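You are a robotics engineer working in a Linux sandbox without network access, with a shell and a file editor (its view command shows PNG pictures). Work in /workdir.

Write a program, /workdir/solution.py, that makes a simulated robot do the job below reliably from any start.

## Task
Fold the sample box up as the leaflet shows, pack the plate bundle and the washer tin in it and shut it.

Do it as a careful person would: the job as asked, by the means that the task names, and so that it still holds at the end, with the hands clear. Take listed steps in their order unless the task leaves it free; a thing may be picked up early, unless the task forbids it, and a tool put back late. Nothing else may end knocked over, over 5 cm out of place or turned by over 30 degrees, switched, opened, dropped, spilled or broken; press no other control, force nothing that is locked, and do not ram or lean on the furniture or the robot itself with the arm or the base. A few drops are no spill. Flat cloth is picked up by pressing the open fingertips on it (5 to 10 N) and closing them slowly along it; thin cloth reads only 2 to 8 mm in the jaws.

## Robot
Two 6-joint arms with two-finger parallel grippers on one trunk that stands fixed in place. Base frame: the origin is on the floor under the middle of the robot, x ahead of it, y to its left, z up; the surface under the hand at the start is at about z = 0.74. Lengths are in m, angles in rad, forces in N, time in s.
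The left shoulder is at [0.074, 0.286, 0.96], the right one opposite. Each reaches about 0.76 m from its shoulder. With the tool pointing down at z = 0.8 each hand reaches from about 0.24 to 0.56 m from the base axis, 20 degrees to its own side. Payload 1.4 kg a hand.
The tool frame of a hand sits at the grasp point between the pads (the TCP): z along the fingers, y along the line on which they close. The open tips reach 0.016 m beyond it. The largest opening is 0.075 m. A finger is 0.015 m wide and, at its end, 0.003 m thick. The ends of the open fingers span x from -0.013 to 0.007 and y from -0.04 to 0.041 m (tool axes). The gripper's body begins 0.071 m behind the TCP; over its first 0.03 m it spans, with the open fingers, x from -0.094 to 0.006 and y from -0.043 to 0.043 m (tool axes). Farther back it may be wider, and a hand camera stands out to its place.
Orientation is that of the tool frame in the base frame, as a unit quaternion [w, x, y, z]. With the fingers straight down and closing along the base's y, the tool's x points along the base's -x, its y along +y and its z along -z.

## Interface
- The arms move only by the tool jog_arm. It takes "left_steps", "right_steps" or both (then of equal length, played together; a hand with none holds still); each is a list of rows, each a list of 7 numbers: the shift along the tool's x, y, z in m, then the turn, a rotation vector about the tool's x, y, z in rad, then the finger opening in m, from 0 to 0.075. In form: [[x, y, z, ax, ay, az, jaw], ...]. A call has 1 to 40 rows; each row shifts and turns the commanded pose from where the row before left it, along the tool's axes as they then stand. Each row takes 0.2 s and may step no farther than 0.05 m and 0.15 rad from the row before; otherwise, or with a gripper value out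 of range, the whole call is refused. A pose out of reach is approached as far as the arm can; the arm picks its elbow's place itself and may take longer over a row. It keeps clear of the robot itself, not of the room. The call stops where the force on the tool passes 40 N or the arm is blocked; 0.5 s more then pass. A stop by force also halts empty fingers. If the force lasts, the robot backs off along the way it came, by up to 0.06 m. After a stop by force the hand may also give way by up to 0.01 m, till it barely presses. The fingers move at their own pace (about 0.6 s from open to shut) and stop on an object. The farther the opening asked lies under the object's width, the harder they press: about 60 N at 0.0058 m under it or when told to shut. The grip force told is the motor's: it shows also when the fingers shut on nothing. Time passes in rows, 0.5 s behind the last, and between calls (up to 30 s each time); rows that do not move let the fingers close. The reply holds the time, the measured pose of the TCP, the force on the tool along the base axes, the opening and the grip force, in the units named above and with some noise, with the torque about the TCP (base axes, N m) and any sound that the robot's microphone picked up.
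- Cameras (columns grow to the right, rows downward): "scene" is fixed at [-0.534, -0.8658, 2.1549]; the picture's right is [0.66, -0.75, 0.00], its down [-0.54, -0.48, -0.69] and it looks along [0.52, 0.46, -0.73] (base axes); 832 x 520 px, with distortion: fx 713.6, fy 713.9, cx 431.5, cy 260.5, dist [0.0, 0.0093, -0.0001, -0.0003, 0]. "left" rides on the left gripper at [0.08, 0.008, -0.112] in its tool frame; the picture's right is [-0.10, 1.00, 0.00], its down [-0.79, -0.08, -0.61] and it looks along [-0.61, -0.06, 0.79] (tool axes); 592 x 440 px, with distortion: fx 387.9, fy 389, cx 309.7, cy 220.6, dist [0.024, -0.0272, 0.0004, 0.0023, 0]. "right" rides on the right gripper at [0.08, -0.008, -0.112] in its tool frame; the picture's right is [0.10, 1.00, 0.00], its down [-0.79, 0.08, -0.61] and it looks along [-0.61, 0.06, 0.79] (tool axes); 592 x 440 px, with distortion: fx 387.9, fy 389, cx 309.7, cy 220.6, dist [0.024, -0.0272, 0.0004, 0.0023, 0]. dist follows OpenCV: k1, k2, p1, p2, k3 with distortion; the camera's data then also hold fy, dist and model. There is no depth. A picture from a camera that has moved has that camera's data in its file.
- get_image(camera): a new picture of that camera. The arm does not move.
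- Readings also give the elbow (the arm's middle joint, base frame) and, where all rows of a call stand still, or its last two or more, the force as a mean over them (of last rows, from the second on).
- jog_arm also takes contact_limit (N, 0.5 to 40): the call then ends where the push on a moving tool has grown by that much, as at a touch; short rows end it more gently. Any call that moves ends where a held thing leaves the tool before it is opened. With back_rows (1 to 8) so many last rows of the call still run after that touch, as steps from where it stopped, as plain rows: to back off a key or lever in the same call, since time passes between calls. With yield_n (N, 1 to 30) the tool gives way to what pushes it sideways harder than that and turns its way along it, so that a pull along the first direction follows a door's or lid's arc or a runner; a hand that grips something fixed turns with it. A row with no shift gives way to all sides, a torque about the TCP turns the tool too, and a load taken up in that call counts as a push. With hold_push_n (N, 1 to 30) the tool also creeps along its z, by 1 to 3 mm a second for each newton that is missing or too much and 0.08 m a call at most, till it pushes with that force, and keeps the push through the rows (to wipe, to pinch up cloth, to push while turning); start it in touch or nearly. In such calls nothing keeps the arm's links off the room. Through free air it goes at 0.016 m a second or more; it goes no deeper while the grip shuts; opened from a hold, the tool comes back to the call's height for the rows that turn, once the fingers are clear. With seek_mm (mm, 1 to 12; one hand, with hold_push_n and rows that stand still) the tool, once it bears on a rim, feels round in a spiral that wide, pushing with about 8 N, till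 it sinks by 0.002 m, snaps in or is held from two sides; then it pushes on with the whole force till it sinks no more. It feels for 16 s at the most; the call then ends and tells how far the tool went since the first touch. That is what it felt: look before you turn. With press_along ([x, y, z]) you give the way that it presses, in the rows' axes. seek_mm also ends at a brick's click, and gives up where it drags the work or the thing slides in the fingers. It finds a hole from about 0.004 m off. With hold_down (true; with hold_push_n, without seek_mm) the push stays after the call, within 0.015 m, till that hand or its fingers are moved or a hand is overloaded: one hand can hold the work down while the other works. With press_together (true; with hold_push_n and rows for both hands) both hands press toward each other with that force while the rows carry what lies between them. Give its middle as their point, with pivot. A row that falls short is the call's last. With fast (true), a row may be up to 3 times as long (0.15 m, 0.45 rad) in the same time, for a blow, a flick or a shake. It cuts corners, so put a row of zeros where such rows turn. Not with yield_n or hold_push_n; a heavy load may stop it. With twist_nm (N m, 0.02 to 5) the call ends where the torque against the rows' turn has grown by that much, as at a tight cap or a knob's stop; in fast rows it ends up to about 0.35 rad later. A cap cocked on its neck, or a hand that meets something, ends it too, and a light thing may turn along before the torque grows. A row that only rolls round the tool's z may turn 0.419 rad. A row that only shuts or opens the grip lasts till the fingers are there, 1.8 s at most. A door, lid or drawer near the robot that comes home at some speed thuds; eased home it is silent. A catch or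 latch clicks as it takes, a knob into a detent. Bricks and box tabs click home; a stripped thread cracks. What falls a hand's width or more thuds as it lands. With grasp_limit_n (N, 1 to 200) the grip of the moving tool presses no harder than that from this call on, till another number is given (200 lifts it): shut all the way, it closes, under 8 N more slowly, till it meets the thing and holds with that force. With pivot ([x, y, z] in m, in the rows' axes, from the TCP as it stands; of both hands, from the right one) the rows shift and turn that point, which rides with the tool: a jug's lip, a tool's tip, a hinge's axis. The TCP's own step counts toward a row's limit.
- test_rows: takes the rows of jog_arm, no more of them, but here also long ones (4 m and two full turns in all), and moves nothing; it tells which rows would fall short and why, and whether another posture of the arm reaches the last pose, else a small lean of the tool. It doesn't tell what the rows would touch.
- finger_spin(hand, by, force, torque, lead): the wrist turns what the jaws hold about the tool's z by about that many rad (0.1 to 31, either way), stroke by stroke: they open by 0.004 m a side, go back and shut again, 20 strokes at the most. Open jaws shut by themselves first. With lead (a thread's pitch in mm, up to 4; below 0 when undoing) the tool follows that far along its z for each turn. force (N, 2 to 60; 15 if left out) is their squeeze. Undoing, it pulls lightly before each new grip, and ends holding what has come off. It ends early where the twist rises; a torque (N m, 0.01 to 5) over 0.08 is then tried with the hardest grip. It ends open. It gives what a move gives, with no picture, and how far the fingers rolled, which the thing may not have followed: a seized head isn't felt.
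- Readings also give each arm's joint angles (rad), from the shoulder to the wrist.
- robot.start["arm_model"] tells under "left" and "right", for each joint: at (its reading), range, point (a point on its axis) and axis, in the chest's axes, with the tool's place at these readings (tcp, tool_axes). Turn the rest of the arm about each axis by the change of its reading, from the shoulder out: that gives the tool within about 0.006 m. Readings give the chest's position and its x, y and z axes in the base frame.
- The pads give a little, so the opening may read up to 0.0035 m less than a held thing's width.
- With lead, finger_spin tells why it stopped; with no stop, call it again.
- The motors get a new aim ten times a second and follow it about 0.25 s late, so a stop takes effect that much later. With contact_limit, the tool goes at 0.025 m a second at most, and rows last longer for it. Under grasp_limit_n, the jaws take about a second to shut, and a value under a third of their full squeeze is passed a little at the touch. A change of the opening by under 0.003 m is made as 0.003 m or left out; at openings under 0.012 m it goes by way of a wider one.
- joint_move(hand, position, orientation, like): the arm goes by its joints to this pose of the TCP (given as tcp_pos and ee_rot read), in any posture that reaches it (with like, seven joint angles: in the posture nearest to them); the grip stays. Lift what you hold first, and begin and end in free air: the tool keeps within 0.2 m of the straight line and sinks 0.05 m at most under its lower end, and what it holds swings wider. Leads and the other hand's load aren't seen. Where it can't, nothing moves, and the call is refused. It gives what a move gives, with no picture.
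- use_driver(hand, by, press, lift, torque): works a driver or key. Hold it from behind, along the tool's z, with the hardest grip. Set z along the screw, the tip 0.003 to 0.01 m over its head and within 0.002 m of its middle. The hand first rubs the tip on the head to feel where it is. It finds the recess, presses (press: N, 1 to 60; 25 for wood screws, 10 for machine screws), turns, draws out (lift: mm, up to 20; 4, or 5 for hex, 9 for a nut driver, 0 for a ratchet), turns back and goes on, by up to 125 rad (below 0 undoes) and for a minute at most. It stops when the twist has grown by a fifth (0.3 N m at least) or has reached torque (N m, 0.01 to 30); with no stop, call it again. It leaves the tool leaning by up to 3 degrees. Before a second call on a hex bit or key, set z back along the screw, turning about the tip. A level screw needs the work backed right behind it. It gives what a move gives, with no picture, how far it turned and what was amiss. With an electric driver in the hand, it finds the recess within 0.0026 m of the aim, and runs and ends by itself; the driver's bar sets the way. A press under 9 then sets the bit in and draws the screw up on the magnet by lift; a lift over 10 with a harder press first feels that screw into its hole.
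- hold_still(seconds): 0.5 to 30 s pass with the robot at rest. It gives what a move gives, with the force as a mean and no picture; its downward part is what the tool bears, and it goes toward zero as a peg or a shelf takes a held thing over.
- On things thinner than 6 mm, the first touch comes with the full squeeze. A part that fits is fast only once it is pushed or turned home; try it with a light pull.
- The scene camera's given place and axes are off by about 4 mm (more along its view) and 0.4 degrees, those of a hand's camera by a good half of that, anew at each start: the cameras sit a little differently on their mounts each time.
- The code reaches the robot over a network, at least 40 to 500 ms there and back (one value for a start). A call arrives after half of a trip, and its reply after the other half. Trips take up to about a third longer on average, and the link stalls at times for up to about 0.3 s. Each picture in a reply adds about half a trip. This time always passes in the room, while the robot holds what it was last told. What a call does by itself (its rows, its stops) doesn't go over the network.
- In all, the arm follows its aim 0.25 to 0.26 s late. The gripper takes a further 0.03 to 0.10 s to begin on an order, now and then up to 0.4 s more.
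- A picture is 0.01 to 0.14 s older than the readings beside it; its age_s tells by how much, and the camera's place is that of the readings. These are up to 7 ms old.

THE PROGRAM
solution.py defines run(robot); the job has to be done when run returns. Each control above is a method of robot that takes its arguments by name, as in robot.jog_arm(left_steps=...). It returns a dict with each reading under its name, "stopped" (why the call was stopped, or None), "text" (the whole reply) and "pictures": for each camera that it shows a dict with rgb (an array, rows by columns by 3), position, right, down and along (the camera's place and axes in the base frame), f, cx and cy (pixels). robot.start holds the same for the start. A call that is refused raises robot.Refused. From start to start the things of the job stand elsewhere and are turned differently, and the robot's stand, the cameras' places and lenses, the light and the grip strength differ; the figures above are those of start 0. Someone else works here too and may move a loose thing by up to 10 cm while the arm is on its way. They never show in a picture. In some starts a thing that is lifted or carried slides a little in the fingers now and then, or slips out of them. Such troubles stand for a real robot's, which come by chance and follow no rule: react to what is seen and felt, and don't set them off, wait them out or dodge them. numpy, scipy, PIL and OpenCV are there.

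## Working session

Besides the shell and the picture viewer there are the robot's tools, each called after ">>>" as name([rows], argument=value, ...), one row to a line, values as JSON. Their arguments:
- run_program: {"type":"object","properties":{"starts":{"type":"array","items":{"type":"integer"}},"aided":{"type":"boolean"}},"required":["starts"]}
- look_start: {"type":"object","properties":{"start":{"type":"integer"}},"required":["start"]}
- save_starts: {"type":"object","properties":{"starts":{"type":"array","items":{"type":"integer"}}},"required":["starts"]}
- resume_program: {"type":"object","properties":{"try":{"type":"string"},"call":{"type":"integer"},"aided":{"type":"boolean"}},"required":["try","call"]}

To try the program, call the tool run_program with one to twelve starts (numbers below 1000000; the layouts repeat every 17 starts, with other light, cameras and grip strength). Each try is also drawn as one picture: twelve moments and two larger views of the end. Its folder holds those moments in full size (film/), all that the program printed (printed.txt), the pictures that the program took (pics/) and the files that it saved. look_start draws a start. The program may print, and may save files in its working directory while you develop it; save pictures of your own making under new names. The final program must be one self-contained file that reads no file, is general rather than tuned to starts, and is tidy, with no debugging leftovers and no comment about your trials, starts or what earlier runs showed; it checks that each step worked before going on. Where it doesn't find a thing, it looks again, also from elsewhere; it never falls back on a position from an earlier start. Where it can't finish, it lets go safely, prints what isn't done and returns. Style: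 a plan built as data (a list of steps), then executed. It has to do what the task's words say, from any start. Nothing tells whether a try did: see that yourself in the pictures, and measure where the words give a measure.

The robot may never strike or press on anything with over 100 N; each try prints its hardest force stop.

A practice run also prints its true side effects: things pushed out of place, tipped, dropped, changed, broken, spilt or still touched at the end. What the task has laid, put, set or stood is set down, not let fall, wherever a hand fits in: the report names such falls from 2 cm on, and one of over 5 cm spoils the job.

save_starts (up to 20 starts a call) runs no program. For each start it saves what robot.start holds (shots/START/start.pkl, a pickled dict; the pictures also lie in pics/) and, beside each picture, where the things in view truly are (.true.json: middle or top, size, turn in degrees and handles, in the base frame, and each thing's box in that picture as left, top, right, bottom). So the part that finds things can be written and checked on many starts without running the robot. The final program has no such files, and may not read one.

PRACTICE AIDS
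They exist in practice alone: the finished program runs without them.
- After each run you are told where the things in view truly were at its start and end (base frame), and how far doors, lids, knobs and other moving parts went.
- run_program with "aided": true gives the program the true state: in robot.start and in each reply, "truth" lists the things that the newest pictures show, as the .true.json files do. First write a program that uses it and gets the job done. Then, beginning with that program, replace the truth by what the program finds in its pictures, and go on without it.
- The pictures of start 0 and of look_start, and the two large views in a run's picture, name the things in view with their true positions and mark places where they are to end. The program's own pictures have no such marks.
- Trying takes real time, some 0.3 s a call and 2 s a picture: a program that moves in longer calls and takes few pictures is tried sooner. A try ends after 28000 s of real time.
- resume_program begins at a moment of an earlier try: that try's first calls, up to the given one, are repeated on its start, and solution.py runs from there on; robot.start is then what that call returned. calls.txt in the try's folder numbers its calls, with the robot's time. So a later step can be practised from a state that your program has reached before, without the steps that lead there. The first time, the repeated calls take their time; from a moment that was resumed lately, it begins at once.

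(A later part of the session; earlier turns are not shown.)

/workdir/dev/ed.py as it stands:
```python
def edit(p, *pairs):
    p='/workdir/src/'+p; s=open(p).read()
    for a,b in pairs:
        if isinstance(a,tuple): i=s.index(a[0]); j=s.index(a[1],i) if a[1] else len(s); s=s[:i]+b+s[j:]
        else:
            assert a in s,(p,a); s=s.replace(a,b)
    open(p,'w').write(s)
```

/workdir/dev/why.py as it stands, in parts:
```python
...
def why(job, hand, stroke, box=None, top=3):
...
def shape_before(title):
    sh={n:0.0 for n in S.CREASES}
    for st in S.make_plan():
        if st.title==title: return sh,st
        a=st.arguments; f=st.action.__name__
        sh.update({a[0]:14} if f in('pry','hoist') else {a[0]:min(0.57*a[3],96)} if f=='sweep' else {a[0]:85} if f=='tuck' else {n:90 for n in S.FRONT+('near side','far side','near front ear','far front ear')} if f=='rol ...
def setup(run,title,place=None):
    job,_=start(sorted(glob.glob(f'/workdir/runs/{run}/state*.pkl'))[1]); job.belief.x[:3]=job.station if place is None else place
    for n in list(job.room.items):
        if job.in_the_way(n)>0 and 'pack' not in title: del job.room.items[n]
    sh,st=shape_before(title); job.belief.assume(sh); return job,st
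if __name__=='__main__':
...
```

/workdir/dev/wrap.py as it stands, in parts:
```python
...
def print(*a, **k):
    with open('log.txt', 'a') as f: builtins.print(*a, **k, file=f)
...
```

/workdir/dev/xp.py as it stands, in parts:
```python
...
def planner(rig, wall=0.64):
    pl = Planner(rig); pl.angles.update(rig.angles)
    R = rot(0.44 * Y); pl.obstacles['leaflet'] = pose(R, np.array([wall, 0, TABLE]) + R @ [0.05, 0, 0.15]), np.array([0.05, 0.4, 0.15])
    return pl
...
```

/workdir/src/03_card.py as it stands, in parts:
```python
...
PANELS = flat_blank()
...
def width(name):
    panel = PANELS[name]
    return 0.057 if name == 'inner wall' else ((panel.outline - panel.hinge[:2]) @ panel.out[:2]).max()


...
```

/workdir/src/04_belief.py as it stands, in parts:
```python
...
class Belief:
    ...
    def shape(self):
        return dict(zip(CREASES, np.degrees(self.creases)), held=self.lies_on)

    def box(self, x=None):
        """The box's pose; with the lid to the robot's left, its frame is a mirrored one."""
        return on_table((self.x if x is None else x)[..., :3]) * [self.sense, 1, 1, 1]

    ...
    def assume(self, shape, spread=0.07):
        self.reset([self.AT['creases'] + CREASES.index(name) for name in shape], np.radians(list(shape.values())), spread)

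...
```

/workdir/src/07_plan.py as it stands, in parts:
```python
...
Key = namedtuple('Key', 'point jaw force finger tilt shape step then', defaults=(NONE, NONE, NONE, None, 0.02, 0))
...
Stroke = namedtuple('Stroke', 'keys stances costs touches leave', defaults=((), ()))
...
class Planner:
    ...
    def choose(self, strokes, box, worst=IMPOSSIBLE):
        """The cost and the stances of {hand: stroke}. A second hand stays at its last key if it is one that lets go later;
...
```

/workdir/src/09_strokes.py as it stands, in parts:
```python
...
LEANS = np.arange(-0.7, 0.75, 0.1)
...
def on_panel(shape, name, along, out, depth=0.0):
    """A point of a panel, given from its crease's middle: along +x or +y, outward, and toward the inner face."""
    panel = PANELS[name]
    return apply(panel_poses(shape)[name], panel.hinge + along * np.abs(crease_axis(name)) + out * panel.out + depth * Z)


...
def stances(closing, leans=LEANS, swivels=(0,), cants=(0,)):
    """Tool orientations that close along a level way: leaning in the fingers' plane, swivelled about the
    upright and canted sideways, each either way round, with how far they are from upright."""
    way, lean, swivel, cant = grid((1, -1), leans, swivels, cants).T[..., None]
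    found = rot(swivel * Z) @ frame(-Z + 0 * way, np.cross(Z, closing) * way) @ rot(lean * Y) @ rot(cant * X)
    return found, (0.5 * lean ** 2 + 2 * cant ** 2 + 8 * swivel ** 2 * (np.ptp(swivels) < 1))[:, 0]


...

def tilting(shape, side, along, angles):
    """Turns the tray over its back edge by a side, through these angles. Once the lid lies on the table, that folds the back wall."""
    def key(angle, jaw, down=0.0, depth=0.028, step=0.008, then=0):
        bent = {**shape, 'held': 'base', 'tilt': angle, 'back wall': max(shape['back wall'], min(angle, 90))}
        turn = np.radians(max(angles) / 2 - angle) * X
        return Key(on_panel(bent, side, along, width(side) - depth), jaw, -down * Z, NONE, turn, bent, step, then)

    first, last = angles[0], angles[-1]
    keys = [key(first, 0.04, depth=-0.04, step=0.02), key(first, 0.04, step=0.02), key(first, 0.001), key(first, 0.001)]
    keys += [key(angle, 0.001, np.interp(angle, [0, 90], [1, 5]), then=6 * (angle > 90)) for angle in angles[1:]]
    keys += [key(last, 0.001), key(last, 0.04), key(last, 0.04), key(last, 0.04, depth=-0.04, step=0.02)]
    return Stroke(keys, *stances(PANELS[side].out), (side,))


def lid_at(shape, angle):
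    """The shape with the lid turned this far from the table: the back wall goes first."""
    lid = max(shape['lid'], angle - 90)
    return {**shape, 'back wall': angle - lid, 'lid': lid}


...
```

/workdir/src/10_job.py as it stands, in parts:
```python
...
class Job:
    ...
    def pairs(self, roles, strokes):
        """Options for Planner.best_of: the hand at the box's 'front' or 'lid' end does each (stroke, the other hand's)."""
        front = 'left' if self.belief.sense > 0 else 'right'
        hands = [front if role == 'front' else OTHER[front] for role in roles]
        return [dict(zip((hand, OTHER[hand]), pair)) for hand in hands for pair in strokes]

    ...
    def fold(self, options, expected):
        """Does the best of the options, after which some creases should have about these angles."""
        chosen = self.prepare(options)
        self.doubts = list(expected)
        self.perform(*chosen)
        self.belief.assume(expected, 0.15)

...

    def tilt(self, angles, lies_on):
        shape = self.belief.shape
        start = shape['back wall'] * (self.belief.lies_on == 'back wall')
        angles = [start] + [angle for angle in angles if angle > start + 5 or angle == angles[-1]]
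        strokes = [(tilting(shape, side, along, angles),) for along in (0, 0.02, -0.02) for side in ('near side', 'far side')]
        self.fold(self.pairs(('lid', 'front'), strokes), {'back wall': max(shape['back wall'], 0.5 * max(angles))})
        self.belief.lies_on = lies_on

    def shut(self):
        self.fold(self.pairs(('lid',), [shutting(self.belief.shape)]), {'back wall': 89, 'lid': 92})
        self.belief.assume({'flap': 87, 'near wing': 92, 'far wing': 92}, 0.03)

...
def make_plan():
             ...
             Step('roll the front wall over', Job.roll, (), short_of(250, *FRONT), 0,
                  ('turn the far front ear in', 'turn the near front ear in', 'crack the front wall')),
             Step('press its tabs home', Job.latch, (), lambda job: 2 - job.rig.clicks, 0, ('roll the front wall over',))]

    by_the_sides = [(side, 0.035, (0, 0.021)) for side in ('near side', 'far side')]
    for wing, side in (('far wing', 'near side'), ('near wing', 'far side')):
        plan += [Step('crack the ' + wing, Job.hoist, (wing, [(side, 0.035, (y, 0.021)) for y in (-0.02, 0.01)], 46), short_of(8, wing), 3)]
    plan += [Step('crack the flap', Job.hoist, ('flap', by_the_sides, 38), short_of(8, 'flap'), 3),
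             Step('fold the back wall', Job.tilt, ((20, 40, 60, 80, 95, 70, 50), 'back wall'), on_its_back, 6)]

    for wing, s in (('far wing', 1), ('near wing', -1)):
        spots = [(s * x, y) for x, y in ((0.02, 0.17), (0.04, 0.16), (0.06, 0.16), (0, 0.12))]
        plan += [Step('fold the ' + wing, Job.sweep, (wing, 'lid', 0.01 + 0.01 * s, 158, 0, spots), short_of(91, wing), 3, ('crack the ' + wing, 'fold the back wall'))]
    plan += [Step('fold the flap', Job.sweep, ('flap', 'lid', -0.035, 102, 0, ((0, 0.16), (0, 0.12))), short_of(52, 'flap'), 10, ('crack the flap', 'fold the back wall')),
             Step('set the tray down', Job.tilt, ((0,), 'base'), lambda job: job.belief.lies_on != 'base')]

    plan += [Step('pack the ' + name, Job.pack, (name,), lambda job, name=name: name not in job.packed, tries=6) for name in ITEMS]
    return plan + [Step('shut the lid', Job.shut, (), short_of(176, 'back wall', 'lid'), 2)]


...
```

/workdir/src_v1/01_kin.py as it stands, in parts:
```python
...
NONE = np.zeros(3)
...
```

```bash
cd /workdir; cat dev/mk.sh; cat dev/full.py; python3 - <<'E'
import sys; sys.path.insert(0,'dev')
from ed import edit
import re
p='dev/why.py'; s=open(p).read()
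s=s.replace("{'back wall':20} if f=='lift_lid' else {'back wall':50,'lid':8} if f=='tip_lid' else {})","{'back wall':48} if f=='tilt' else {})")
s=s.replace("sh,st=shape_before(title); job.belief.assume(sh); return job,st","sh,st=shape_before(title); job.belief.assume(sh); job.belief.lies_on='back wall' if title in('fold the far wing','fold the near wing','fold the flap','set the tray down') else 'base'; return job,st")
open(p,'w').write(s)
E
dev/mk.sh dev/wrap.py dev/full.py; cd dev; python3 why.py 074_start0 "fold the back wall" 12 2>&1 | cut -c1-230; cat ../src/01_kin.py | head -60
```

```text
#!/bin/bash
cd /workdir; cat src/[01]*.py "$@" > solution.py; python3 -m py_compile solution.py && wc -l solution.py
def run(robot): dev_run(robot)
2234 solution.py
option 161.88240884775172
right cost 66.9 z [0.0, -0.48, -0.88] x [0.0, -0.88, 0.48] margin -0.67@8 share 1.00 room 147@1 trunk 41@0 work 9@8 
right cost 105.5 z [0.0, -0.56, -0.83] x [0.0, -0.83, 0.56] margin -0.86@8 share 1.00 room 157@0 trunk 45@8 work -2@8 [(-4, 'near side', 12), (2, 'near wing', 52), (7, 'lid', 19)]
option 955.4095486022502
right cost 774.0 z [0.0, -0.64, -0.76] x [0.0, -0.76, 0.64] margin -2.91@0 share 1.00 room 37@8 trunk 28@1 work -13@8 [(-11, 'far wing', 60), (-3, 'far side', 12), (-2, 'lid', 56)]
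right cost 1133.7 z [0.0, -0.56, -0.83] x [0.0, -0.83, 0.56] margin -3.62@0 share 1.00 room 33@8 trunk 28@1 work -2@1 [(-2, 'far back ear', 13), (16, 'base', 0), (24, 'back wall', 9)]
option 161.01117640383424
right cost 73.2 z [0.0, -0.39, -0.92] x [0.0, -0.92, 0.39] margin -0.65@1 share 1.00 room 162@1 trunk 34@1 work -1@8 [(-5, 'near side', 11), (3, 'near wing', 40), (8, 'lid', 19)]
right cost 90.2 z [0.0, -0.48, -0.88] x [0.0, -0.88, 0.48] margin -0.67@8 share 1.00 room 165@9 trunk 51@8 work -11@8 [(-7, 'near wing', 40), (-5, 'near side', 11), (-3, 'lid', 19)]
option 775.9439914771474
right cost 603.9 z [0.0, -0.64, -0.76] x [0.0, -0.76, 0.64] margin -2.38@0 share 1.00 room 30@8 trunk 28@1 work -33@8 [(-16, 'lid', 52), (-13, 'far wing', 56), (-3, 'far side', 12)]
right cost 877.5 z [0.0, -0.56, -0.83] x [0.0, -0.83, 0.56] margin -3.08@0 share 1.00 room 21@8 trunk 28@1 work -22@8 [(-16, 'far wing', 60), (-10, 'lid', 56), (-4, 'far side', 12)]
option 189.7152902795268
right cost 94.7 z [0.0, -0.56, -0.83] x [0.0, -0.83, 0.56] margin -0.85@8 share 1.00 room 137@1 trunk 41@0 work 18@8 
right cost 119.9 z [0.0, -0.48, -0.88] x [0.0, -0.88, 0.48] margin -1.00@0 share 1.00 room 137@1 trunk 29@1 work 29@8 
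option 1120.8385644340976
right cost 1025.9 z [0.0, -0.64, -0.76] x [0.0, -0.76, 0.64] margin -3.45@0 share 1.00 room 39@8 trunk 28@1 work 7@8 
right cost 1471.1 z [0.0, -0.56, -0.83] x [0.0, -0.83, 0.56] margin -4.18@0 share 1.00 room 38@8 trunk 27@1 work 5@1 
option 198.75025822528528
left cost 60.9 z [0.0, 0.3, -0.96] x [0.0, -0.96, -0.3] margin -0.44@8 share 1.00 room 86@1 trunk 28@8 work -10@9 [(-10, 'near front ear', 8), (-7, 'front wall', 8), (-7, 'inner wall', 8)]
left cost 64.0 z [0.0, 0.39, -0.92] x [0.0, -0.92, -0.39] margin -0.12@8 share 1.00 room 76@1 trunk 53@8 work -23@1 [(-9, 'wall top', 8), (-8, 'front wall', 8), (-7, 'inner wall', 7)]
option 377.15860526152585
left cost 182.0 z [0.0, 0.56, -0.83] x [0.0, 0.83, 0.56] margin -0.34@8 share 1.00 room 36@0 trunk 37@8 work -48@1 [(-9, 'front wall', 7), (-8, 'base', 16), (-7, 'inner wall', 6)]
left cost 215.1 z [0.0, 0.48, -0.88] x [0.0, 0.88, 0.48] margin -0.94@8 share 1.00 room 36@0 trunk 37@8 work -38@1 [(-8, 'front wall', 16), (-8, 'wall top', 7), (-5, 'far front ear', 7)]
option 142.65177032467872
left cost 46.0 z [0.0, 0.3, -0.96] x [0.0, -0.96, -0.3] margin -0.28@8 share 1.00 room 106@1 trunk 35@8 work -10@8 [(-10, 'wall top', 63), (-9, 'inner wall', 63), (-7, 'front wall', 63)]
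left cost 61.9 z [0.0, 0.39, -0.92] x [0.0, -0.92, -0.39] margin -0.05@8 share 1.00 room 96@1 trunk 52@8 work -23@1 [(-5, 'wall top', 63), (-3, 'front wall', 63), (-3, 'inner wall', 63)]
option 364.61926975100323
left cost 176.2 z [0.0, 0.56, -0.83] x [0.0, 0.83, 0.56] margin -0.17@8 share 1.00 room 56@0 trunk 34@8 work -49@1 [(-8, 'base', 16), (-8, 'inner wall', 8), (-6, 'front wall', 63)]
left cost 185.4 z [0.0, 0.48, -0.88] x [0.0, 0.88, 0.48] margin -0.73@8 share 1.00 room 54@4 trunk 33@8 work -39@1 [(-7, 'front wall', 63), (-6, 'wall top', 63), (-5, 'base', 17)]
option 251.9342599427203
left cost 61.7 z [0.0, 0.3, -0.96] x [0.0, -0.96, -0.3] margin -0.48@8 share 1.00 room 78@1 trunk 32@8 work -9@9 [(-9, 'front wall', 6), (-7, 'near side', 4), (-6, 'inner wall', 5)]
left cost 67.0 z [0.0, 0.39, -0.92] x [0.0, -0.92, -0.39] margin -0.21@8 share 1.00 room 61@1 trunk 52@8 work -22@1 [(-8, 'front wall', 6), (-7, 'inner wall', 5), (-5, 'near front ear', 6)]
option 406.51829254371535
left cost 229.4 z [0.0, 0.56, -0.83] x [0.0, 0.83, 0.56] margin -0.58@8 share 1.00 room 21@0 trunk 31@1 work -52@1 [(-7, 'front wall', 5), (-6, 'inner wall', 14), (-4, 'far front ear', 14)]
left cost 257.6 z [0.0, 0.48, -0.88] x [0.0, 0.88, 0.48] margin -1.17@8 share 1.00 room 16@1 trunk 40@8 work -38@1 [(-8, 'front wall', 5), (-7, 'wall top', 5), (-6, 'far front ear', 14)]
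import re
from collections import namedtuple
from contextlib import suppress
from copy import deepcopy

import cv2
import numpy as np
from scipy.ndimage import distance_transform_edt, map_coordinates
from scipy.spatial.transform import Rotation

X, Y, Z = np.eye(3)
NONE = np.zeros(3)
TABLE = 0.74


class Failure(Exception):
    """A step did not work."""


# ---------------------------------------------------------------- poses

def unit(v):
    v = np.asarray(v, float)
    return v / (np.linalg.norm(v, axis=-1, keepdims=True) + 1e-12)


def rot(v):
    """Rotation matrices of rotation vectors."""
    v = np.asarray(v, float)
    a = np.linalg.norm(v, axis=-1)[..., None, None] + 1e-12
    K = np.zeros(v.shape[:-1] + (3, 3))
    K[..., 2, 1], K[..., 0, 2], K[..., 1, 0] = v[..., 0], v[..., 1], v[..., 2]
    K = (K - np.swapaxes(K, -1, -2)) / a
    return np.eye(3) + np.sin(a) * K + (1 - np.cos(a)) * K @ K


def rotvec(R):
    return Rotation.from_matrix(R).as_rotvec()


def pose(R=np.eye(3), p=np.zeros(3)):
    R, p = np.asarray(R, float), np.asarray(p, float)
    T = np.zeros(np.broadcast_shapes(R.shape[:-2], p.shape[:-1]) + (4, 4))
    T[..., :3, :3], T[..., :3, 3], T[..., 3, 3] = R, p, 1
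    return T


def inv(T):
    R = np.swapaxes(T[..., :3, :3], -1, -2)
    return pose(R, -(R @ T[..., :3, 3:])[..., 0])


def apply(T, P):
    """Points P (n x 3, or one) carried by the pose or poses T."""
    P = np.asarray(P, float)
    out = np.atleast_2d(P) @ np.swapaxes(T[..., :3, :3], -1, -2) + T[..., None, :3, 3]
    return out[..., 0, :] if P.ndim == 1 else out


def twist(v, centre):
```

```bash
cd /workdir; diff <(cat src_v1/09_strokes.py src_v1/10_job.py) <(cat src/09_strokes.py src/10_job.py) | grep '^<' | cut -c1-220; sed -n 60,149p src/01_kin.py
```

```text
< def raising(shape, wing, end=50):
<     """Cracks the back wall's crease: lifts the lid by a wing."""
<     def bent(angle):
<         return {**lid_at(shape, angle), wing: 95}
< 
<     def grip(angle, depth=0.022):
<         return on_panel(bent(angle), wing, 0, width(wing) - depth)
< 
<     def key(angle, jaw, pull=0.0, depth=0.022, step=0.012, then=0):
<         way = (grip(angle + 1) - grip(angle)) / np.radians(1)
<         turn = rot(np.radians(angle - 25) * X) @ rot(np.radians(5) * crease_axis(wing))
<         return Key(grip(angle, depth), jaw, pull * 0.25 * way / (way @ way), NONE, rotvec(turn), bent(angle), step, then)
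< 
<     start, rest = shape['back wall'] + shape['lid'], 0.45 * end
<     keys = [key(start, 0.075, depth=-0.04, step=0.02), key(start, 0.075, step=0.02), key(start, 0.03), key(start, 0.001), key(start, 0.001)]
<     keys += [key(angle, 0.001, 1, then=4 * (angle == end)) for angle in np.linspace(start + 12, end, 4)]
<     keys += [key(0.7 * end, 0.001), key(rest, 0.001), key(rest, 0.04), key(rest, 0.075), key(rest, 0.075, depth=-0.04, step=0.02)]
<     return Stroke(keys, *stances(PANELS[wing].out), (wing,))
< 
< 
< def lid_keys(shape, end):
<     start = min(shape['back wall'] + shape['lid'], end - 2)
<     first = lid_key(shape, start)
<     behind = first._replace(point=first.point + 0.02 * Y)
<     return [above(behind, 0.08), above(behind, 0), first] + [lid_key(shape, angle) for angle in np.linspace(start, end, 2 + int((end - start) / 11))[1:]]
< 
< 
< def lid_stances():
<     return stances(Y, swivels=(-0.2, 0, 0.2))
< 
< 
< def tipping(shape, end=112):
<     """Folds the back wall up by the lid, and lets it come back."""
<     keys = lid_keys(shape, end)
<     back = [lid_key({**shape, 'lid': 0.3 * (end - 90)}, angle)._replace(force=NONE) for angle in (95, 80, 65, 52)]
<     keys += [keys[-1]._replace(then=6)] + back + [back[-1]._replace(point=back[-1].point + [0, 0.035, 0.02])]
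<     return Stroke(keys, *lid_stances(), ('lid', 'flap'))
< 
< 
<     lid, flap = lid_keys(shape, 124), [flap_key(*step) for step in steps]
<     return (Stroke([key._replace(shape=other.shape) for key, other in zip(lid, flap)], *lid_stances(), ('lid', 'flap')),
<         shape = self.belief.shape
<         stroke = sweeping(shape, name, along, end, press, 8)
<         self.fold(self.pairs((role,), [(stroke, hold) for hold in self.holds(spots, {**shape, name: end})]),
<                   {name: 0.58 * end, **{ear: shape[ear] for ear in carried_by([name])[1:]}})
<     def lid_holds(self, angle):
<         return [pinching(shape, 'front wall', along, 8, lid_at(shape, angle)) for along in (-0.03, 0.03, -0.055, 0.055)]
< 
<     def lift_lid(self):
<         strokes = [raising(self.belief.shape, wing) for wing in ('near wing', 'far wing')]
<         self.fold(self.pairs(('lid',), [(stroke, hold) for stroke in strokes for hold in self.lid_holds(50)]), {'back wall': 20, 'lid': 0})
< 
<     def tip_lid(self):
<         stroke = tipping(self.belief.shape)
<         self.fold(self.pairs(('lid',), [(stroke, hold) for hold in self.lid_holds(112)]), {'back wall': 50, 'lid': 8})
<                     self.attempt = min(attempt, 2)
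<     for wing, side, along, spots in (('far wing', 'near side', 0.02, ((0.02, 0.16), (0.04, 0.16), (0, 0.11))),
<                                      ('near wing', 'far side', 0, ((-0.02, 0.17), (-0.04, 0.16), (0, 0.11)))):
<         plan += [Step('crack the ' + wing, Job.hoist, (wing, [(side, 0.035, (y, 0.021)) for y in (-0.02, 0.01)], 46), short_of(8, wing), 3),
<                  Step('fold the ' + wing, Job.sweep, (wing, 'lid', along, 168, 0, spots), short_of(91, wing), 4, ('crack the ' + wing,))]
<     plan += [Step('crack the flap', Job.hoist, ('flap', [(side, 0.035, (0, 0.021)) for side in ('near side', 'far side')], 38), short_of(8, 'flap'), 3),
<              Step('fold the flap', Job.sweep, ('flap', 'lid', -0.035, 102, 0, ((0, 0.11), (0, 0.16))), short_of(52, 'flap'), 10, ('crack the flap',)),
<              Step('crack the back wall', Job.lift_lid, (), short_of(12, 'back wall', 'lid'), 4),
<              Step('stand the back wall up', Job.tip_lid, (), short_of(38, 'back wall'), 10, ('crack the back wall',))]
def twist(v, centre):
    """A shift v[:3] with a turn v[3:] about a centre."""
    R = rot(v[..., 3:])
    return pose(R, centre - R @ centre + v[..., :3])


def small(v):
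    return pose(rot(v[..., 3:]), v[..., :3])


def as_vector(T):
    return np.concatenate([T[..., :3, 3], rotvec(T[..., :3, :3])], -1)


def on_table(place):
    """The poses of things that lie at (x, y, yaw)."""
    place = np.asarray(place, float)
    return pose(rot(place[..., 2:3] * Z), place[..., :1] * X + place[..., 1:2] * Y + TABLE * Z)


def grid(*axes):
    return np.stack(np.meshgrid(*axes, indexing='ij'), -1).reshape(-1, len(axes))


def frame(z, x_hint):
    z = unit(z)
    x = unit(x_hint - z * (x_hint * z).sum(-1, keepdims=True))
    return np.stack([x, np.cross(z, x), z], -1)


# ---------------------------------------------------------------- the arms' kinematics

SIDE = {'left': 1.0, 'right': -1.0}
OTHER = {'left': 'right', 'right': 'left'}
LIMITS = np.array([[-2.58, 2.58], [-1.536, 2.059], [0.035, 3.054], [-1.536, 1.536], [-1.536, 1.536], [-2.059, 2.059]])
STIFFNESS = np.array([80., 80., 80., 10., 10., 10.])
FLEX = np.array([0.0008, 0.0008, 0.0008, 0.011, 0.011, 0.011])
DEAD_BAND = np.array([0.002, 0.007, 0.005, 0.005, 0.004, 0.003])
AXES = np.array([Z, Y, Y, Y, Z, X])
LINKS = np.array([[0.02, 0, 0], [0, 0, 0.264], [0.245, 0, 0.06], [0.074, 0, 0], [0, 0, 0]])
FLANGE = pose([[0, 0, 1], [0, 1, 0], [-1, 0, 0]], [0.1663, 0, -0.044])
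TIP = 0.016
END = np.array([0.0025, 0, TIP])


def shoulder(hand):
    return np.array([0.06, 0.3 * SIDE[hand], 0.96])


def chain(hand, q):
    """The frames of the six joints and of the tool."""
    q = np.asarray(q) - [0, 0, np.pi / 2, 0, 0, 0]
    frames = [pose(rot(q[..., :1] * Z), shoulder(hand))]
    for j in range(1, 6):
        frames.append(frames[-1] @ pose(rot(q[..., j:j + 1] * AXES[j]), LINKS[j - 1]))
    return frames + [frames[-1] @ FLANGE]


def fk(hand, q):
    return chain(hand, q)[-1]


def ik(hand, T):
    """Joint angles for tool poses, and the margin to the nearest limit (below 0: out of reach)."""
    F = T @ inv(FLANGE)
    W = F[..., :3, 3] - shoulder(hand)
    yaw = np.arctan2(W[..., 1], W[..., 0])
    M = rot(-yaw[..., None] * Z) @ F[..., :3, :3]
    pitch = (np.arctan2(-M[..., 2, 0], M[..., 0, 0]) + 1) % (2 * np.pi) - 1
    r = np.hypot(W[..., 0], W[..., 1]) - 0.02 - 0.074 * np.cos(pitch)
    h = W[..., 2] + 0.074 * np.sin(pitch)
    a, b, d = 0.264, np.hypot(0.245, 0.06), np.hypot(r, h)
    bend = np.arccos(np.clip((d * d - a * a - b * b) / (2 * a * b), -1, 1))
    lift = np.arctan2(r, h) - np.arctan2(b * np.sin(bend), a + b * np.cos(bend))
    elbow = bend + np.arctan2(0.06, 0.245)
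    q = np.stack([yaw, lift, elbow, pitch - lift - elbow + np.pi / 2, np.arcsin(np.clip(M[..., 1, 0], -1, 1)),
                  np.arctan2(-M[..., 1, 2], M[..., 1, 1])], -1)
    return q, np.minimum(np.minimum(q - LIMITS[:, 0], LIMITS[:, 1] - q).min(-1), (a + b - d) * 10)


def torques(frames, point, force):
    """The joint torques with which a point of the hand exerts a force."""
    return np.stack([(np.cross(F[..., :3, :3] @ a, point - F[..., :3, 3]) * force).sum(-1) for F, a in zip(frames, AXES)], -1)


def weight_torques(frames):
    total = 0
    for link, mass, centre in ((1, 1.5, [0, 0, 0.13]), (2, 1.0, [0.12, 0, 0.055]), (3, 0.5, [0.06, 0, 0.05]), (6, 1.0, [-0.04, 0, -0.12])):
        total = total + torques(frames, apply(frames[link], centre), 9.81 * mass * Z) * (np.arange(6) <= link)
    return total
```

```bash
cd /workdir/dev; cat > t1.py <<'E'
from why import *
import itertools
def tilting(shape, side, along, angles, dep, lean0):
    def key(angle, jaw, down=0.0, depth=dep, step=0.008, then=0):
        bent = {**shape, 'held': 'base', 'tilt': angle, 'back wall': max(shape['back wall'], min(angle, 90))}
        turn = np.radians(45 - angle) * S.X
        return S.Key(S.on_panel(bent, side, along, S.width(side) - depth), jaw, -down * S.Z, S.NONE, turn, bent, step, then)
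    first, last = angles[0], angles[-1]
    keys = [key(first, 0.04, depth=-0.04, step=0.02), key(first, 0.04, step=0.02), key(first, 0.001), key(first, 0.001)]
    keys += [key(angle, 0.001, np.interp(angle, [0, 90], [1, 5]), then=6 * (angle > 90)) for angle in angles[1:]]
    keys += [key(last, 0.001), key(last, 0.04), key(last, 0.04), key(last, 0.04, depth=-0.04, step=0.02)]
    return S.Stroke(keys, *S.stances(S.PANELS[side].out, np.arange(-0.7,0.7,0.05)), (side,))
for run in sys.argv[1:]:
    job,st=setup(run,'fold the back wall'); sh=job.belief.shape
    print(run, job.station*[1000,1000,57.3])
    for top in (84,90):
        out=[]
        for side,along in itertools.product(('near side','far side'),(0.02,0.035,0.05)):
            s=tilting(sh,side,along,[0,20,40,60,top,70,50],0.026,0)
            for o in job.pairs(('front',),[(s,)]):
                c,stn=job.planner.choose(o,job.belief.box()); out.append('%s%.0f:%.1f(%.2f)'%(side[0],along*1000,c,list(stn.values())[0][1,2]))
        print('  ',top,' '.join(out))
E
python3 t1.py 074_start0 074_start2 074_start4 074_start5 074_start6 074_start8 073_start3 069_start15 069_start7
```

```text
074_start0 [405. 120. 180.]
   84 n20:3.3(0.30) n35:2.5(0.30) n50:2.6(0.30) f20:264.8(0.39) f35:260.0(0.39) f50:273.6(0.43)
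   90 n20:112.3(0.30) n35:110.0(0.30) n50:108.8(0.30) f20:312.7(0.48) f35:302.8(0.48) f50:295.8(0.48)
074_start2 [405.  90. 180.]
   84 n20:106.6(0.30) n35:105.3(0.30) n50:104.9(0.30) f20:306.9(0.48) f35:300.5(0.48) f50:296.1(0.48)
   90 n20:147.5(0.30) n35:140.5(0.43) n50:138.4(0.30) f20:359.0(0.61) f35:352.5(0.56) f50:344.2(0.56)
074_start4 [405.  90. 180.]
   84 n20:106.1(0.30) n35:104.8(0.30) n50:4.5(0.30) f20:306.4(0.48) f35:300.1(0.48) f50:295.8(0.48)
   90 n20:141.4(0.43) n35:140.2(0.43) n50:137.9(0.30) f20:358.8(0.61) f35:352.0(0.56) f50:343.8(0.56)
074_start5 [405.  90. 180.]
   84 n20:106.8(0.30) n35:105.5(0.30) n50:105.1(0.30) f20:306.5(0.48) f35:300.1(0.48) f50:295.8(0.48)
   90 n20:146.9(0.30) n35:140.3(0.30) n50:137.9(0.30) f20:358.7(0.61) f35:352.1(0.56) f50:343.9(0.56)
074_start6 [405.  90. 180.]
   84 n20:107.5(0.30) n35:106.1(0.30) n50:105.6(0.30) f20:355.4(0.61) f35:310.7(0.52) f50:298.9(0.48)
   90 n20:148.6(0.30) n35:141.1(0.43) n50:139.3(0.30) f20:361.1(0.61) f35:355.1(0.56) f50:345.9(0.56)
074_start8 [400. 100. 180.]
   84 n20:104.9(0.30) n35:3.8(0.30) n50:3.7(0.30) f20:281.3(0.43) f35:275.9(0.43) f50:273.1(0.43)
   90 n20:126.5(0.30) n35:124.0(0.30) n50:118.8(0.30) f20:331.6(0.56) f35:323.2(0.52) f50:316.0(0.52)
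073_start3 [405. -90.   0.]
   84 n20:106.8(0.30) n35:105.5(0.30) n50:105.1(0.30) f20:305.6(0.48) f35:299.4(0.48) f50:295.9(0.48)
   90 n20:144.8(0.30) n35:138.3(0.30) n50:135.9(0.30) f20:360.3(0.61) f35:351.0(0.56) f50:345.7(0.56)
069_start15 [330. -70.   0.]
   84 n20:106.0(0.30) n35:104.6(0.30) n50:4.4(0.30) f20:246.0(0.30) f35:254.0(0.30) f50:281.3(0.43)
   90 n20:130.6(0.30) n35:123.4(0.30) n50:119.8(0.30) f20:270.8(0.39) f35:270.8(0.39) f50:285.1(0.43)
069_start7 [400. 110. 180.]
   84 n20:3.8(0.30) n35:2.9(0.30) n50:2.9(0.30) f20:270.5(0.39) f35:264.4(0.39) f50:271.1(0.43)
   90 n20:115.2(0.30) n35:112.4(0.30) n50:110.8(0.30) f20:314.0(0.52) f35:309.5(0.48) f50:301.4(0.48)
```

```bash
cd /workdir; python3 - <<'E'
import sys; sys.path.insert(0,'dev')
from ed import edit
edit('09_strokes.py',
 (("def tilting(","def lid_at("), '''def tilting(shape, side, along, angles):
    """Turns the tray over its back edge by a side, through these angles. Once the lid lies on the table, that folds the back wall."""
    def key(angle, jaw, down=0.0, depth=0.027, step=0.006, then=0):
        bent = {**shape, 'held': 'base', 'tilt': angle, 'back wall': max(shape['back wall'], angle)}
        turn = np.radians(max(angles) / 2 - angle) * X
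        return Key(on_panel(bent, side, along, width(side) - depth), jaw, -down * Z, NONE, turn, bent, step, then)

    first, last = angles[0], angles[-1]
    keys = [key(first, 0.04, depth=-0.04, step=0.02), key(first, 0.04, step=0.02), key(first, 0.001), key(first, 0.001)]
    keys += [key(angle, 0.001, np.interp(angle, [0, 90], [1, 4]), then=6 * (angle == max(angles))) for angle in angles[1:]]
    keys += [key(last, 0.001), key(last, 0.04), key(last, 0.04), key(last, 0.04, depth=-0.04, step=0.02)]
    found, costs = stances(PANELS[side].out, LEANS / 1.4)
    return Stroke(keys, found, costs + (90 - max(angles)) / 5 * (last > 0), (side,))


'''))
edit('10_job.py',
 (("    def tilt(self","    def shut("), '''    def tilt(self, courses, lies_on):
        """Turns the tray through the easiest of these courses of angles, after which the box lies on this panel."""
        shape = self.belief.shape
        start = shape['back wall'] * (self.belief.lies_on == 'back wall')
        courses = [[start] + [angle for angle in course if angle > start + 5 or angle == course[-1]] for course in courses]
        strokes = [(tilting(shape, 'near side', along, course),) for course in courses for along in (0.05, 0.03)]
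        self.fold(self.pairs(('front', 'lid'), strokes), {'back wall': max(shape['back wall'], 0.55 * max(courses[0]))})
        self.belief.lies_on = lies_on

'''),
 ("Job.tilt, ((20, 40, 60, 80, 95, 70, 50), 'back wall')", "Job.tilt, ([top * np.array([0.2, 0.4, 0.6, 0.8, 1, 0.8, 0.58]) for top in (90, 86, 82, 78)], 'back wall')"),
 ("Job.tilt, ((0,), 'base')", "Job.tilt, ([(0,)], 'base')"))
E
cat dev/ed.py | head -20; grep -n "===" runs/074_start5/log.txt | sed -n 1,40p; cat dev/x.py; cat src/08_eyes.py
```

```text
def edit(p, *pairs):
    p='/workdir/src/'+p; s=open(p).read()
    for a,b in pairs:
        if isinstance(a,tuple): i=s.index(a[0]); j=s.index(a[1],i) if a[1] else len(s); s=s[:i]+b+s[j:]
        else:
            assert a in s,(p,a); s=s.replace(a,b)
    open(p,'w').write(s)
1:=== #2 2s find the blank attempt 0
41:=== #21 34s move the plate bundle aside attempt 0
52:=== #34 61s move the washer tin aside attempt 0
64:=== #50 91s slide the blank into reach attempt 0
101:=== #78 155s crack the far side attempt 0
114:=== #91 197s stand the far side up attempt 0
127:=== #103 236s crack the near side attempt 0
139:=== #116 284s stand the near side up attempt 0
152:=== #129 325s crack the near side attempt 0
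162:=== #140 349s crack the near side attempt 1
172:=== #151 372s crack the near side attempt 2
182:=== #162 396s crack the near side attempt 2
192:=== #173 419s crack the near side attempt 2
202:=== #184 443s stand the near side up attempt 1
215:=== #196 479s turn the far back ear in attempt 0
227:=== #207 511s turn the near back ear in attempt 0
239:=== #218 543s turn the far front ear in attempt 0
251:=== #229 572s turn the near front ear in attempt 0
263:=== #240 599s crack the front wall attempt 0
275:=== #251 637s roll the front wall over attempt 0
297:=== #270 691s crack the far wing attempt 0
309:=== #281 726s fold the far wing attempt 0
322:=== #293 761s fold the near wing attempt 0
335:=== #305 798s crack the flap attempt 0
347:=== #316 837s fold the flap attempt 0
360:=== #328 869s crack the back wall attempt 0
372:=== #339 899s stand the back wall up attempt 0
384:=== #353 943s pack the plate bundle attempt 0
400:=== #371 988s pack the washer tin attempt 0
417:=== #392 1038s shut the lid attempt 0
def run(robot):
    robot = Counter(robot); self, _ = load_state(robot, '/workdir/runs/070_start3/state0205.pkl')
    shape = self.belief.shape
    strokes, stances = self.prepare(self.pairs(('front',), [(rolling(shape, way), pinching(shape, 'far side', 0.045, 10)) for way in (1, -1)]))
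    (hand, stroke), (other, hold) = strokes.items(); WATCH[:] = FRONT + ('far side', 'near side')
    self.follow(stances, {other: hold.keys})
    self.follow(stances, {hand: stroke.keys[:ROLL_PAUSE]}); peek(self.rig, [hand])
    self.follow(stances, {other: hold.leave})
    self.belief.assume({name: stroke.keys[ROLL_PAUSE - 1].shape[name] for name in FRONT})
    rest = Stroke(stroke.keys[ROLL_PAUSE - 1:], stances[hand][None], np.zeros(1), tuple(PANELS))
    holds = [pinching(self.belief.shape, 'near side', along, 12) for along in (0.045, 0.06)]
    _, strokes, stances = self.planner.best_of([{hand: rest, other: hold} for hold in holds], self.belief.box())
    self.planner.travel({other: self.planner.aim(stances[other], strokes[other].keys[0])})
    self.follow(stances, {other: strokes[other].keys})
    self.follow(stances, {hand: stroke.keys[ROLL_PAUSE:-2]}); peek(self.rig, [hand]); save_state(self, 'x')
    watch(*WATCH); rig = self.rig
    for n in (25, 40, 200): rig.grip(hand, 0.0, 8, grasp_limit_n=n)
    save_state(self, 'x')
    rig.grip(hand, 0.0, 6, grasp_limit_n=9)
    HEEL = np.array([-0.094, 0, -0.071]); a = rig.aim[hand]; B = inv(self.belief.box())
    T = pose(p=rig.miss(hand) * [1, 1, 0]) @ a.pose; T = pose(p=(TABLE + 0.058 - apply(T, HEEL)[2]) * Z) @ T
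    for F in (3, 12, 25): rig.move({hand: [Aim(T, 0.0, -F * Z, HEEL, 0.005)]}); print('tips', apply(B @ rig.tool(hand), END) * 1000)
    rig.grip(hand, 0.02, 5, grasp_limit_n=200)
    rig.move({hand: [Aim(T, 0.02, NONE, HEEL)]})
    self.follow(stances, {hand: stroke.keys[-2:]})
    self.follow(stances, {other: strokes[other].leave}); save_state(self, 'x')


# ---------------------------------------------------------------- looking
# Views are given as for the left hand: the way from the thing to the camera, the distance, and the tool's lean and cant.

SEARCHES = [{h: (np.array([x, y * SIDE[h], TABLE]), (azimuth, 0.42, 0, 0)) for h in SIDE}
            for x, y, azimuth in ((0.37, 0.3, 3.6), (0.38, 0.08, 1.9), (0.3, 0.28, 1.9), (0.52, 0.25, 2.6), (0.32, 0.12, 3.0), (0.42, 0.46, 3.6))]
CALIBRATIONS = [(1.6, 0.3, 0.45, 0.0), (1.3, 0.33, -0.3, 0.1), (2.9, 0.3, 0.1, 0.4), (4.6, 0.3, 0.4, 0.0)]
WATCHES = grid(np.arange(0.9, 4.7, 0.4), (0.28, 0.37), (-0.25, 0.05, 0.35), [0])
WATCHING_JAW = 0.012


def carried_by(names, lies_on='base'):
    """The panels that move when these creases bend."""
    if lies_on in names:
        return carried_by(set(names) - {lies_on}) + [name for name in PANELS if name not in carried_by([lies_on])]
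    names = list(names)
    for name in CREASES:
        if PANELS[name].parent in names:
            names.append(name)
    return names


def groups(names):
    """Creases that give way together go by one name."""
    heads = {'front wall' if name in FRONT else 'back wall' if name == 'lid' else name for name in names}
    return [name for name in CREASES if name in heads]


def angle_choices(group):
    """The angles that the creases of a group may have."""
    if group == 'front wall':
        wall, top, share = grid(np.arange(0, 95, 7.5), np.arange(0, 95, 15), (0.15, 0.6, 1)).T
        return dict(zip(FRONT, np.unique([wall, top, top * share], axis=1)))
    if group == 'back wall':
        return dict(zip(('back wall', 'lid'), grid(np.arange(0, 95, 3.0), np.arange(0, 100, 6.0)).T))
    return {group: np.arange(-45 if group.endswith(' ear') else -6, 135, 3.0)}


def likeliest_shape(views, expected, order, one_by_one):
    """Finds groups of creases in turn among all the angles they may have, if one by one at first without those to come.
    Gives the score, the angles, and the least margin by which a group beat all that are unlike it."""
    angles, margins, score = {}, {}, 0.0
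    for number, group in enumerate(order * min(len(order), 2)):
        choices = angle_choices(group)
        scores = shape_scores(views, {**expected, **angles}, choices, carried_by(order[number + 1:] * one_by_one))
        scores -= sum(1.5 * np.minimum(np.abs(a - expected[name]) / 30, 1) for name, a in {**angles, **choices}.items())
        score, best = scores.max(), {name: a[scores.argmax()] for name, a in choices.items()}
        margins[group] = score - scores[sum(np.abs(a - best[name]) for name, a in choices.items()) > 14 * len(best)].max()
        angles.update(best)
    return score, angles, min(margins.values(), default=np.inf)


def fits(fit, share):
    return fit is not None and fit.found.sum() >= max(20, share * fit.shown.sum())


class Eyes:
    """Keeps the belief and the map up with what the hands' cameras see."""

    def __init__(self, rig, planner):
        self.rig, self.belief, self.planner, self.room = rig, rig.belief, planner, planner.room
        self.white, self.blind = {}, {h: Blind(rig.robot.start['pictures'][h], self.belief.lens(h), WATCHING_JAW) for h in SIDE}

    def sight(self, hand):
        picture = self.rig.robot.get_image(camera=hand)['pictures'][hand]
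        if hand not in self.white:
            self.white[hand] = white_of(picture)
        hiding = self.planner.resting(OTHER[hand])
        if self.rig.carrying == hand:
            hiding = np.vstack([hiding, placed(self.rig.tool(hand), row_of_balls([-0.016, 0, 0.01], [0.016, 0, 0.01], 0.025, 0.025, 3))])
        return Sight(self.belief, hand, picture, self.white[hand], self.rig.opening(hand), hiding)

    def visit(self, views):
        """Takes a picture for each of {hand: (point, view)}."""
        aims = {}
        for hand, view in views.items():
            aims[hand] = self.planner.viewpoint(hand, *view, aims.get(OTHER[hand]))
        self.planner.travel(aims)
        return [self.sight(hand) for hand in views]

    def box_ends(self):
        """The end of the box that is each hand's."""
        lid = apply(panel_poses(self.belief.shape)['lid'], [0, 0.21, 0])
        return dict(zip(SIDE, sorted(apply(self.belief.box(), np.array([[0, -0.05, 0.01], lid * [1, 0.9, 0.6]])), key=lambda p: -p[1])))

    def watch(self, names, known):
        """Takes the two pictures that add most to what is known of each panel, above all of these."""
        belief, aims, poses = self.belief, {}, panel_poses(self.belief.shape)
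        weights = np.where(np.isin(list(PANELS), carried_by(names, belief.lies_on)), 2.0, 0.6) + 5 * np.isin(list(PANELS), names)
        middle = np.mean([apply(poses[name], np.r_[PANELS[name].outline.mean(0), 0]) for name in names or ['base']], 0)
        for hand, end in sorted(self.box_ends().items(), key=lambda pair: np.linalg.norm(pair[1] - apply(belief.box(), middle))):
            targets = np.repeat([end, apply(belief.box(), middle)], len(WATCHES), 0)
            T, q, cost = self.planner.viewpoints(hand, targets, np.tile(WATCHES, (2, 1)), WATCHING_JAW, aims.get(OTHER[hand]))
            cost += 0.3 * np.linalg.norm(q - self.rig.q[hand], axis=1)
            free = np.argsort(cost)[:80]
            gains = telling_edges(self.blind[hand], inv(T[free] @ belief.lens(hand)) @ belief.box(), belief.shape)
            best = (cost[free] + np.exp(-(known + gains) / 8) @ weights).argmin()
            aims[hand] = Aim(T[free[best]], WATCHING_JAW) if cost[free[best]] < IMPOSSIBLE else PARK[hand]
            known += gains[best]
        self.planner.travel(aims)
        return [self.sight(hand) for hand in aims]

    def fit(self, sight, unsure=()):
        self.belief.move_on(sight.hand, sight.q)
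        return fit_box(sight, carried_by(unsure, self.belief.lies_on))

    def register(self, sight, share=0.55):
        """Learns from a picture, if the box's edges in it fit."""
        fit = self.fit(sight)
        if fits(fit, share):
            self.belief.learn(self.belief.difference(sight.hand, sight.q, fit.view, fit.creases), fit.information)
        return fit

    def find_blank(self, sights):
        """Tries the best match of each picture, either way round, on all the pictures."""
        belief, before, best = self.belief, deepcopy(vars(self.belief)), (150, None)
        pattern = box_pattern(sights[0], inv(sights[0].camera()) @ on_table([0.4, 0.1, np.pi]), 0.014)
        places = grid(np.arange(0.2, 0.6, 0.015), np.arange(-0.3, 0.36, 0.015), np.arange(-1.57, 1.57, 0.07))
        guesses = [(*best_place(sight, pattern, places + turn * Z), sight) for sight in sights for turn in (0, np.pi)]
        for _, place, first in sorted(guesses, key=lambda guess: -guess[0])[:6]:
            belief.sense = -np.sign(np.cos(place[2]))
            belief.place(place, 0.05, 0.1)
            found = [self.register(sight) for sight in sorted(sights, key=lambda sight: sight is not first)]
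            score = sum(3 * fit.found.sum() - 2 * fit.shown.sum() for fit in found if fit)
            best = max(best, (score, deepcopy(vars(belief))), key=lambda b: b[0])
            vars(belief).update(deepcopy(before))
        vars(belief).update(best[1] or before)
        return best[1] is not None

    def spot(self, name, sights, near=None):
        place = spot_item(name, sights, near)
        if place is not None:
            self.room.items[name] = place
        return place is not None

    def survey(self):
        """Finds the blank and the items, maps the table, and learns the arms' errors from views of the blank."""
        sights, found = self.visit(SEARCHES[0]), False
        for views in SEARCHES[1:]:
            sights += self.visit(views)
            for sight in sights[:4] if len(sights) == 4 else ():
                learn_finger_ends(self.belief, sight.hand, sight.picture, self.rig.opening(sight.hand))
            found = found or self.find_blank(sights)
            if all([self.spot(name, sights) for name in ITEMS]) and found:
                break
        if not found:
            raise Failure('the blank is not to be seen')
        self.room.draw(sights, self.belief.box())
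        for view in CALIBRATIONS:
            for sight in self.visit({hand: (end, view) for hand, end in self.box_ends().items()}):
                learn_finger_ends(self.belief, sight.hand, sight.picture, self.rig.opening(sight.hand))
                self.register(sight)
                sights.append(sight)
        for name in self.room.items:
            self.spot(name, sights, self.room.items[name])
        self.room.draw(sights, self.belief.box())

    def find_item(self, name):
        """Looks for an item where it was, then all over the table."""
        near = self.room.items.pop(name, None)
        views = [] if near is None else [{'left' if near[1] > 0 else 'right': (np.r_[near[:2], TABLE], (2.4, 0.33, 0.3, 0))}]
        if not any(self.spot(name, self.visit(view)) for view in views + SEARCHES):
            raise Failure('the %s is not to be seen' % name)

    def follow_box(self, sights, unsure):
        """Finds the box again if it was moved."""
        places = np.vstack([self.belief.x[:3], around(self.belief.x[:3], 0.13, 0.008, 0.5, 0.04)])
        scores = sum(sight.match(box_pattern(sight, sight.view(), 0.008, carried_by(unsure, self.belief.lies_on)), places) for sight in sights)
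        if scores.max() > scores[0] + 0.1:
            self.belief.place(places[scores.argmax()], 0.008, 0.03)

    def views(self, sights, unsure):
        """The box's pose in each of the pictures in which its sure panels fit. If the back wall's crease is in doubt,
        so is whether the box lies on that wall or on its base."""
        belief, found = self.belief, {}
        for belief.lies_on in dict.fromkeys([belief.lies_on] + ['base', 'back wall'] * ('back wall' in unsure and bool(belief.fixed))):
            found[belief.lies_on] = {sight: fit for sight in sights for fit in [self.fit(sight, groups(unsure))] if fits(fit, 0.4)}
        belief.lies_on = max(found, key=lambda way: sum((2 * fit.found.sum() - fit.shown.sum()) for fit in found[way].values()))
        return {sight: fit.view for sight, fit in found[belief.lies_on].items()}

    def scan(self, views, names):
        """Finds creases anew; tells whether they were plain to see."""
        order = groups(names)
        _, angles, margin = max((likeliest_shape(views, self.belief.shape, order, way) for way in (False, True)[:len(order) or 1]), key=lambda b: b[0])
        self.belief.assume(angles)
        return margin > 4

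    def amiss(self, views):
        """The creases whose panels do not show where they are believed to be."""
        plainly, seen = np.swapaxes([evidence(sight, view, self.belief.shape) for sight, view in views.items()], 0, 1) * EDGE_CUT
        shown, seen = plainly.sum(0) @ OWNED, (plainly * seen).sum(0) @ OWNED
        return [name for name, should, does in zip(PANELS, shown, seen) if should > 8 and does < 0.35 * should and name in CREASES]

    def look(self, unsure=()):
        """Looks at the box with both hands and finds the unsure creases anew, from more sides till they are plain to see."""
        self.belief.loosen(0.003, 0.02, 0.03)
        sights, unsure, known = [], set(unsure) - set(self.belief.fixed), np.zeros(len(PANELS))
        for last in (False, False, True):
            sights += self.watch(list(unsure), known)
            self.follow_box(sights[-2:], groups(unsure))
            views = self.views(sights, unsure)
            if views:
                plain = self.scan(views, unsure)
                amiss = set(self.amiss(views)) - unsure - set(self.belief.fixed)
                if amiss:
                    unsure |= amiss
                    plain = self.scan(views, unsure)
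                if (plain or last) and any([fits(self.register(sight), 0.55) for sight in sights]):
                    return
        raise Failure('the box is not to be made out')

    def glance(self, hand):
        """Makes sure from close by that the box is where it was, and sharpens the aim."""
        self.belief.loosen(0.0005, 0.002)
        sight = self.sight(hand)
        if not fits(self.register(sight, 0.6), 0.5):
            plainly, seen = evidence(sight, sight.view(), self.belief.shape)
            if plainly.sum() > 45 and plainly @ seen < 0.55 * plainly.sum():
                raise Failure('the box is not where it was')
```

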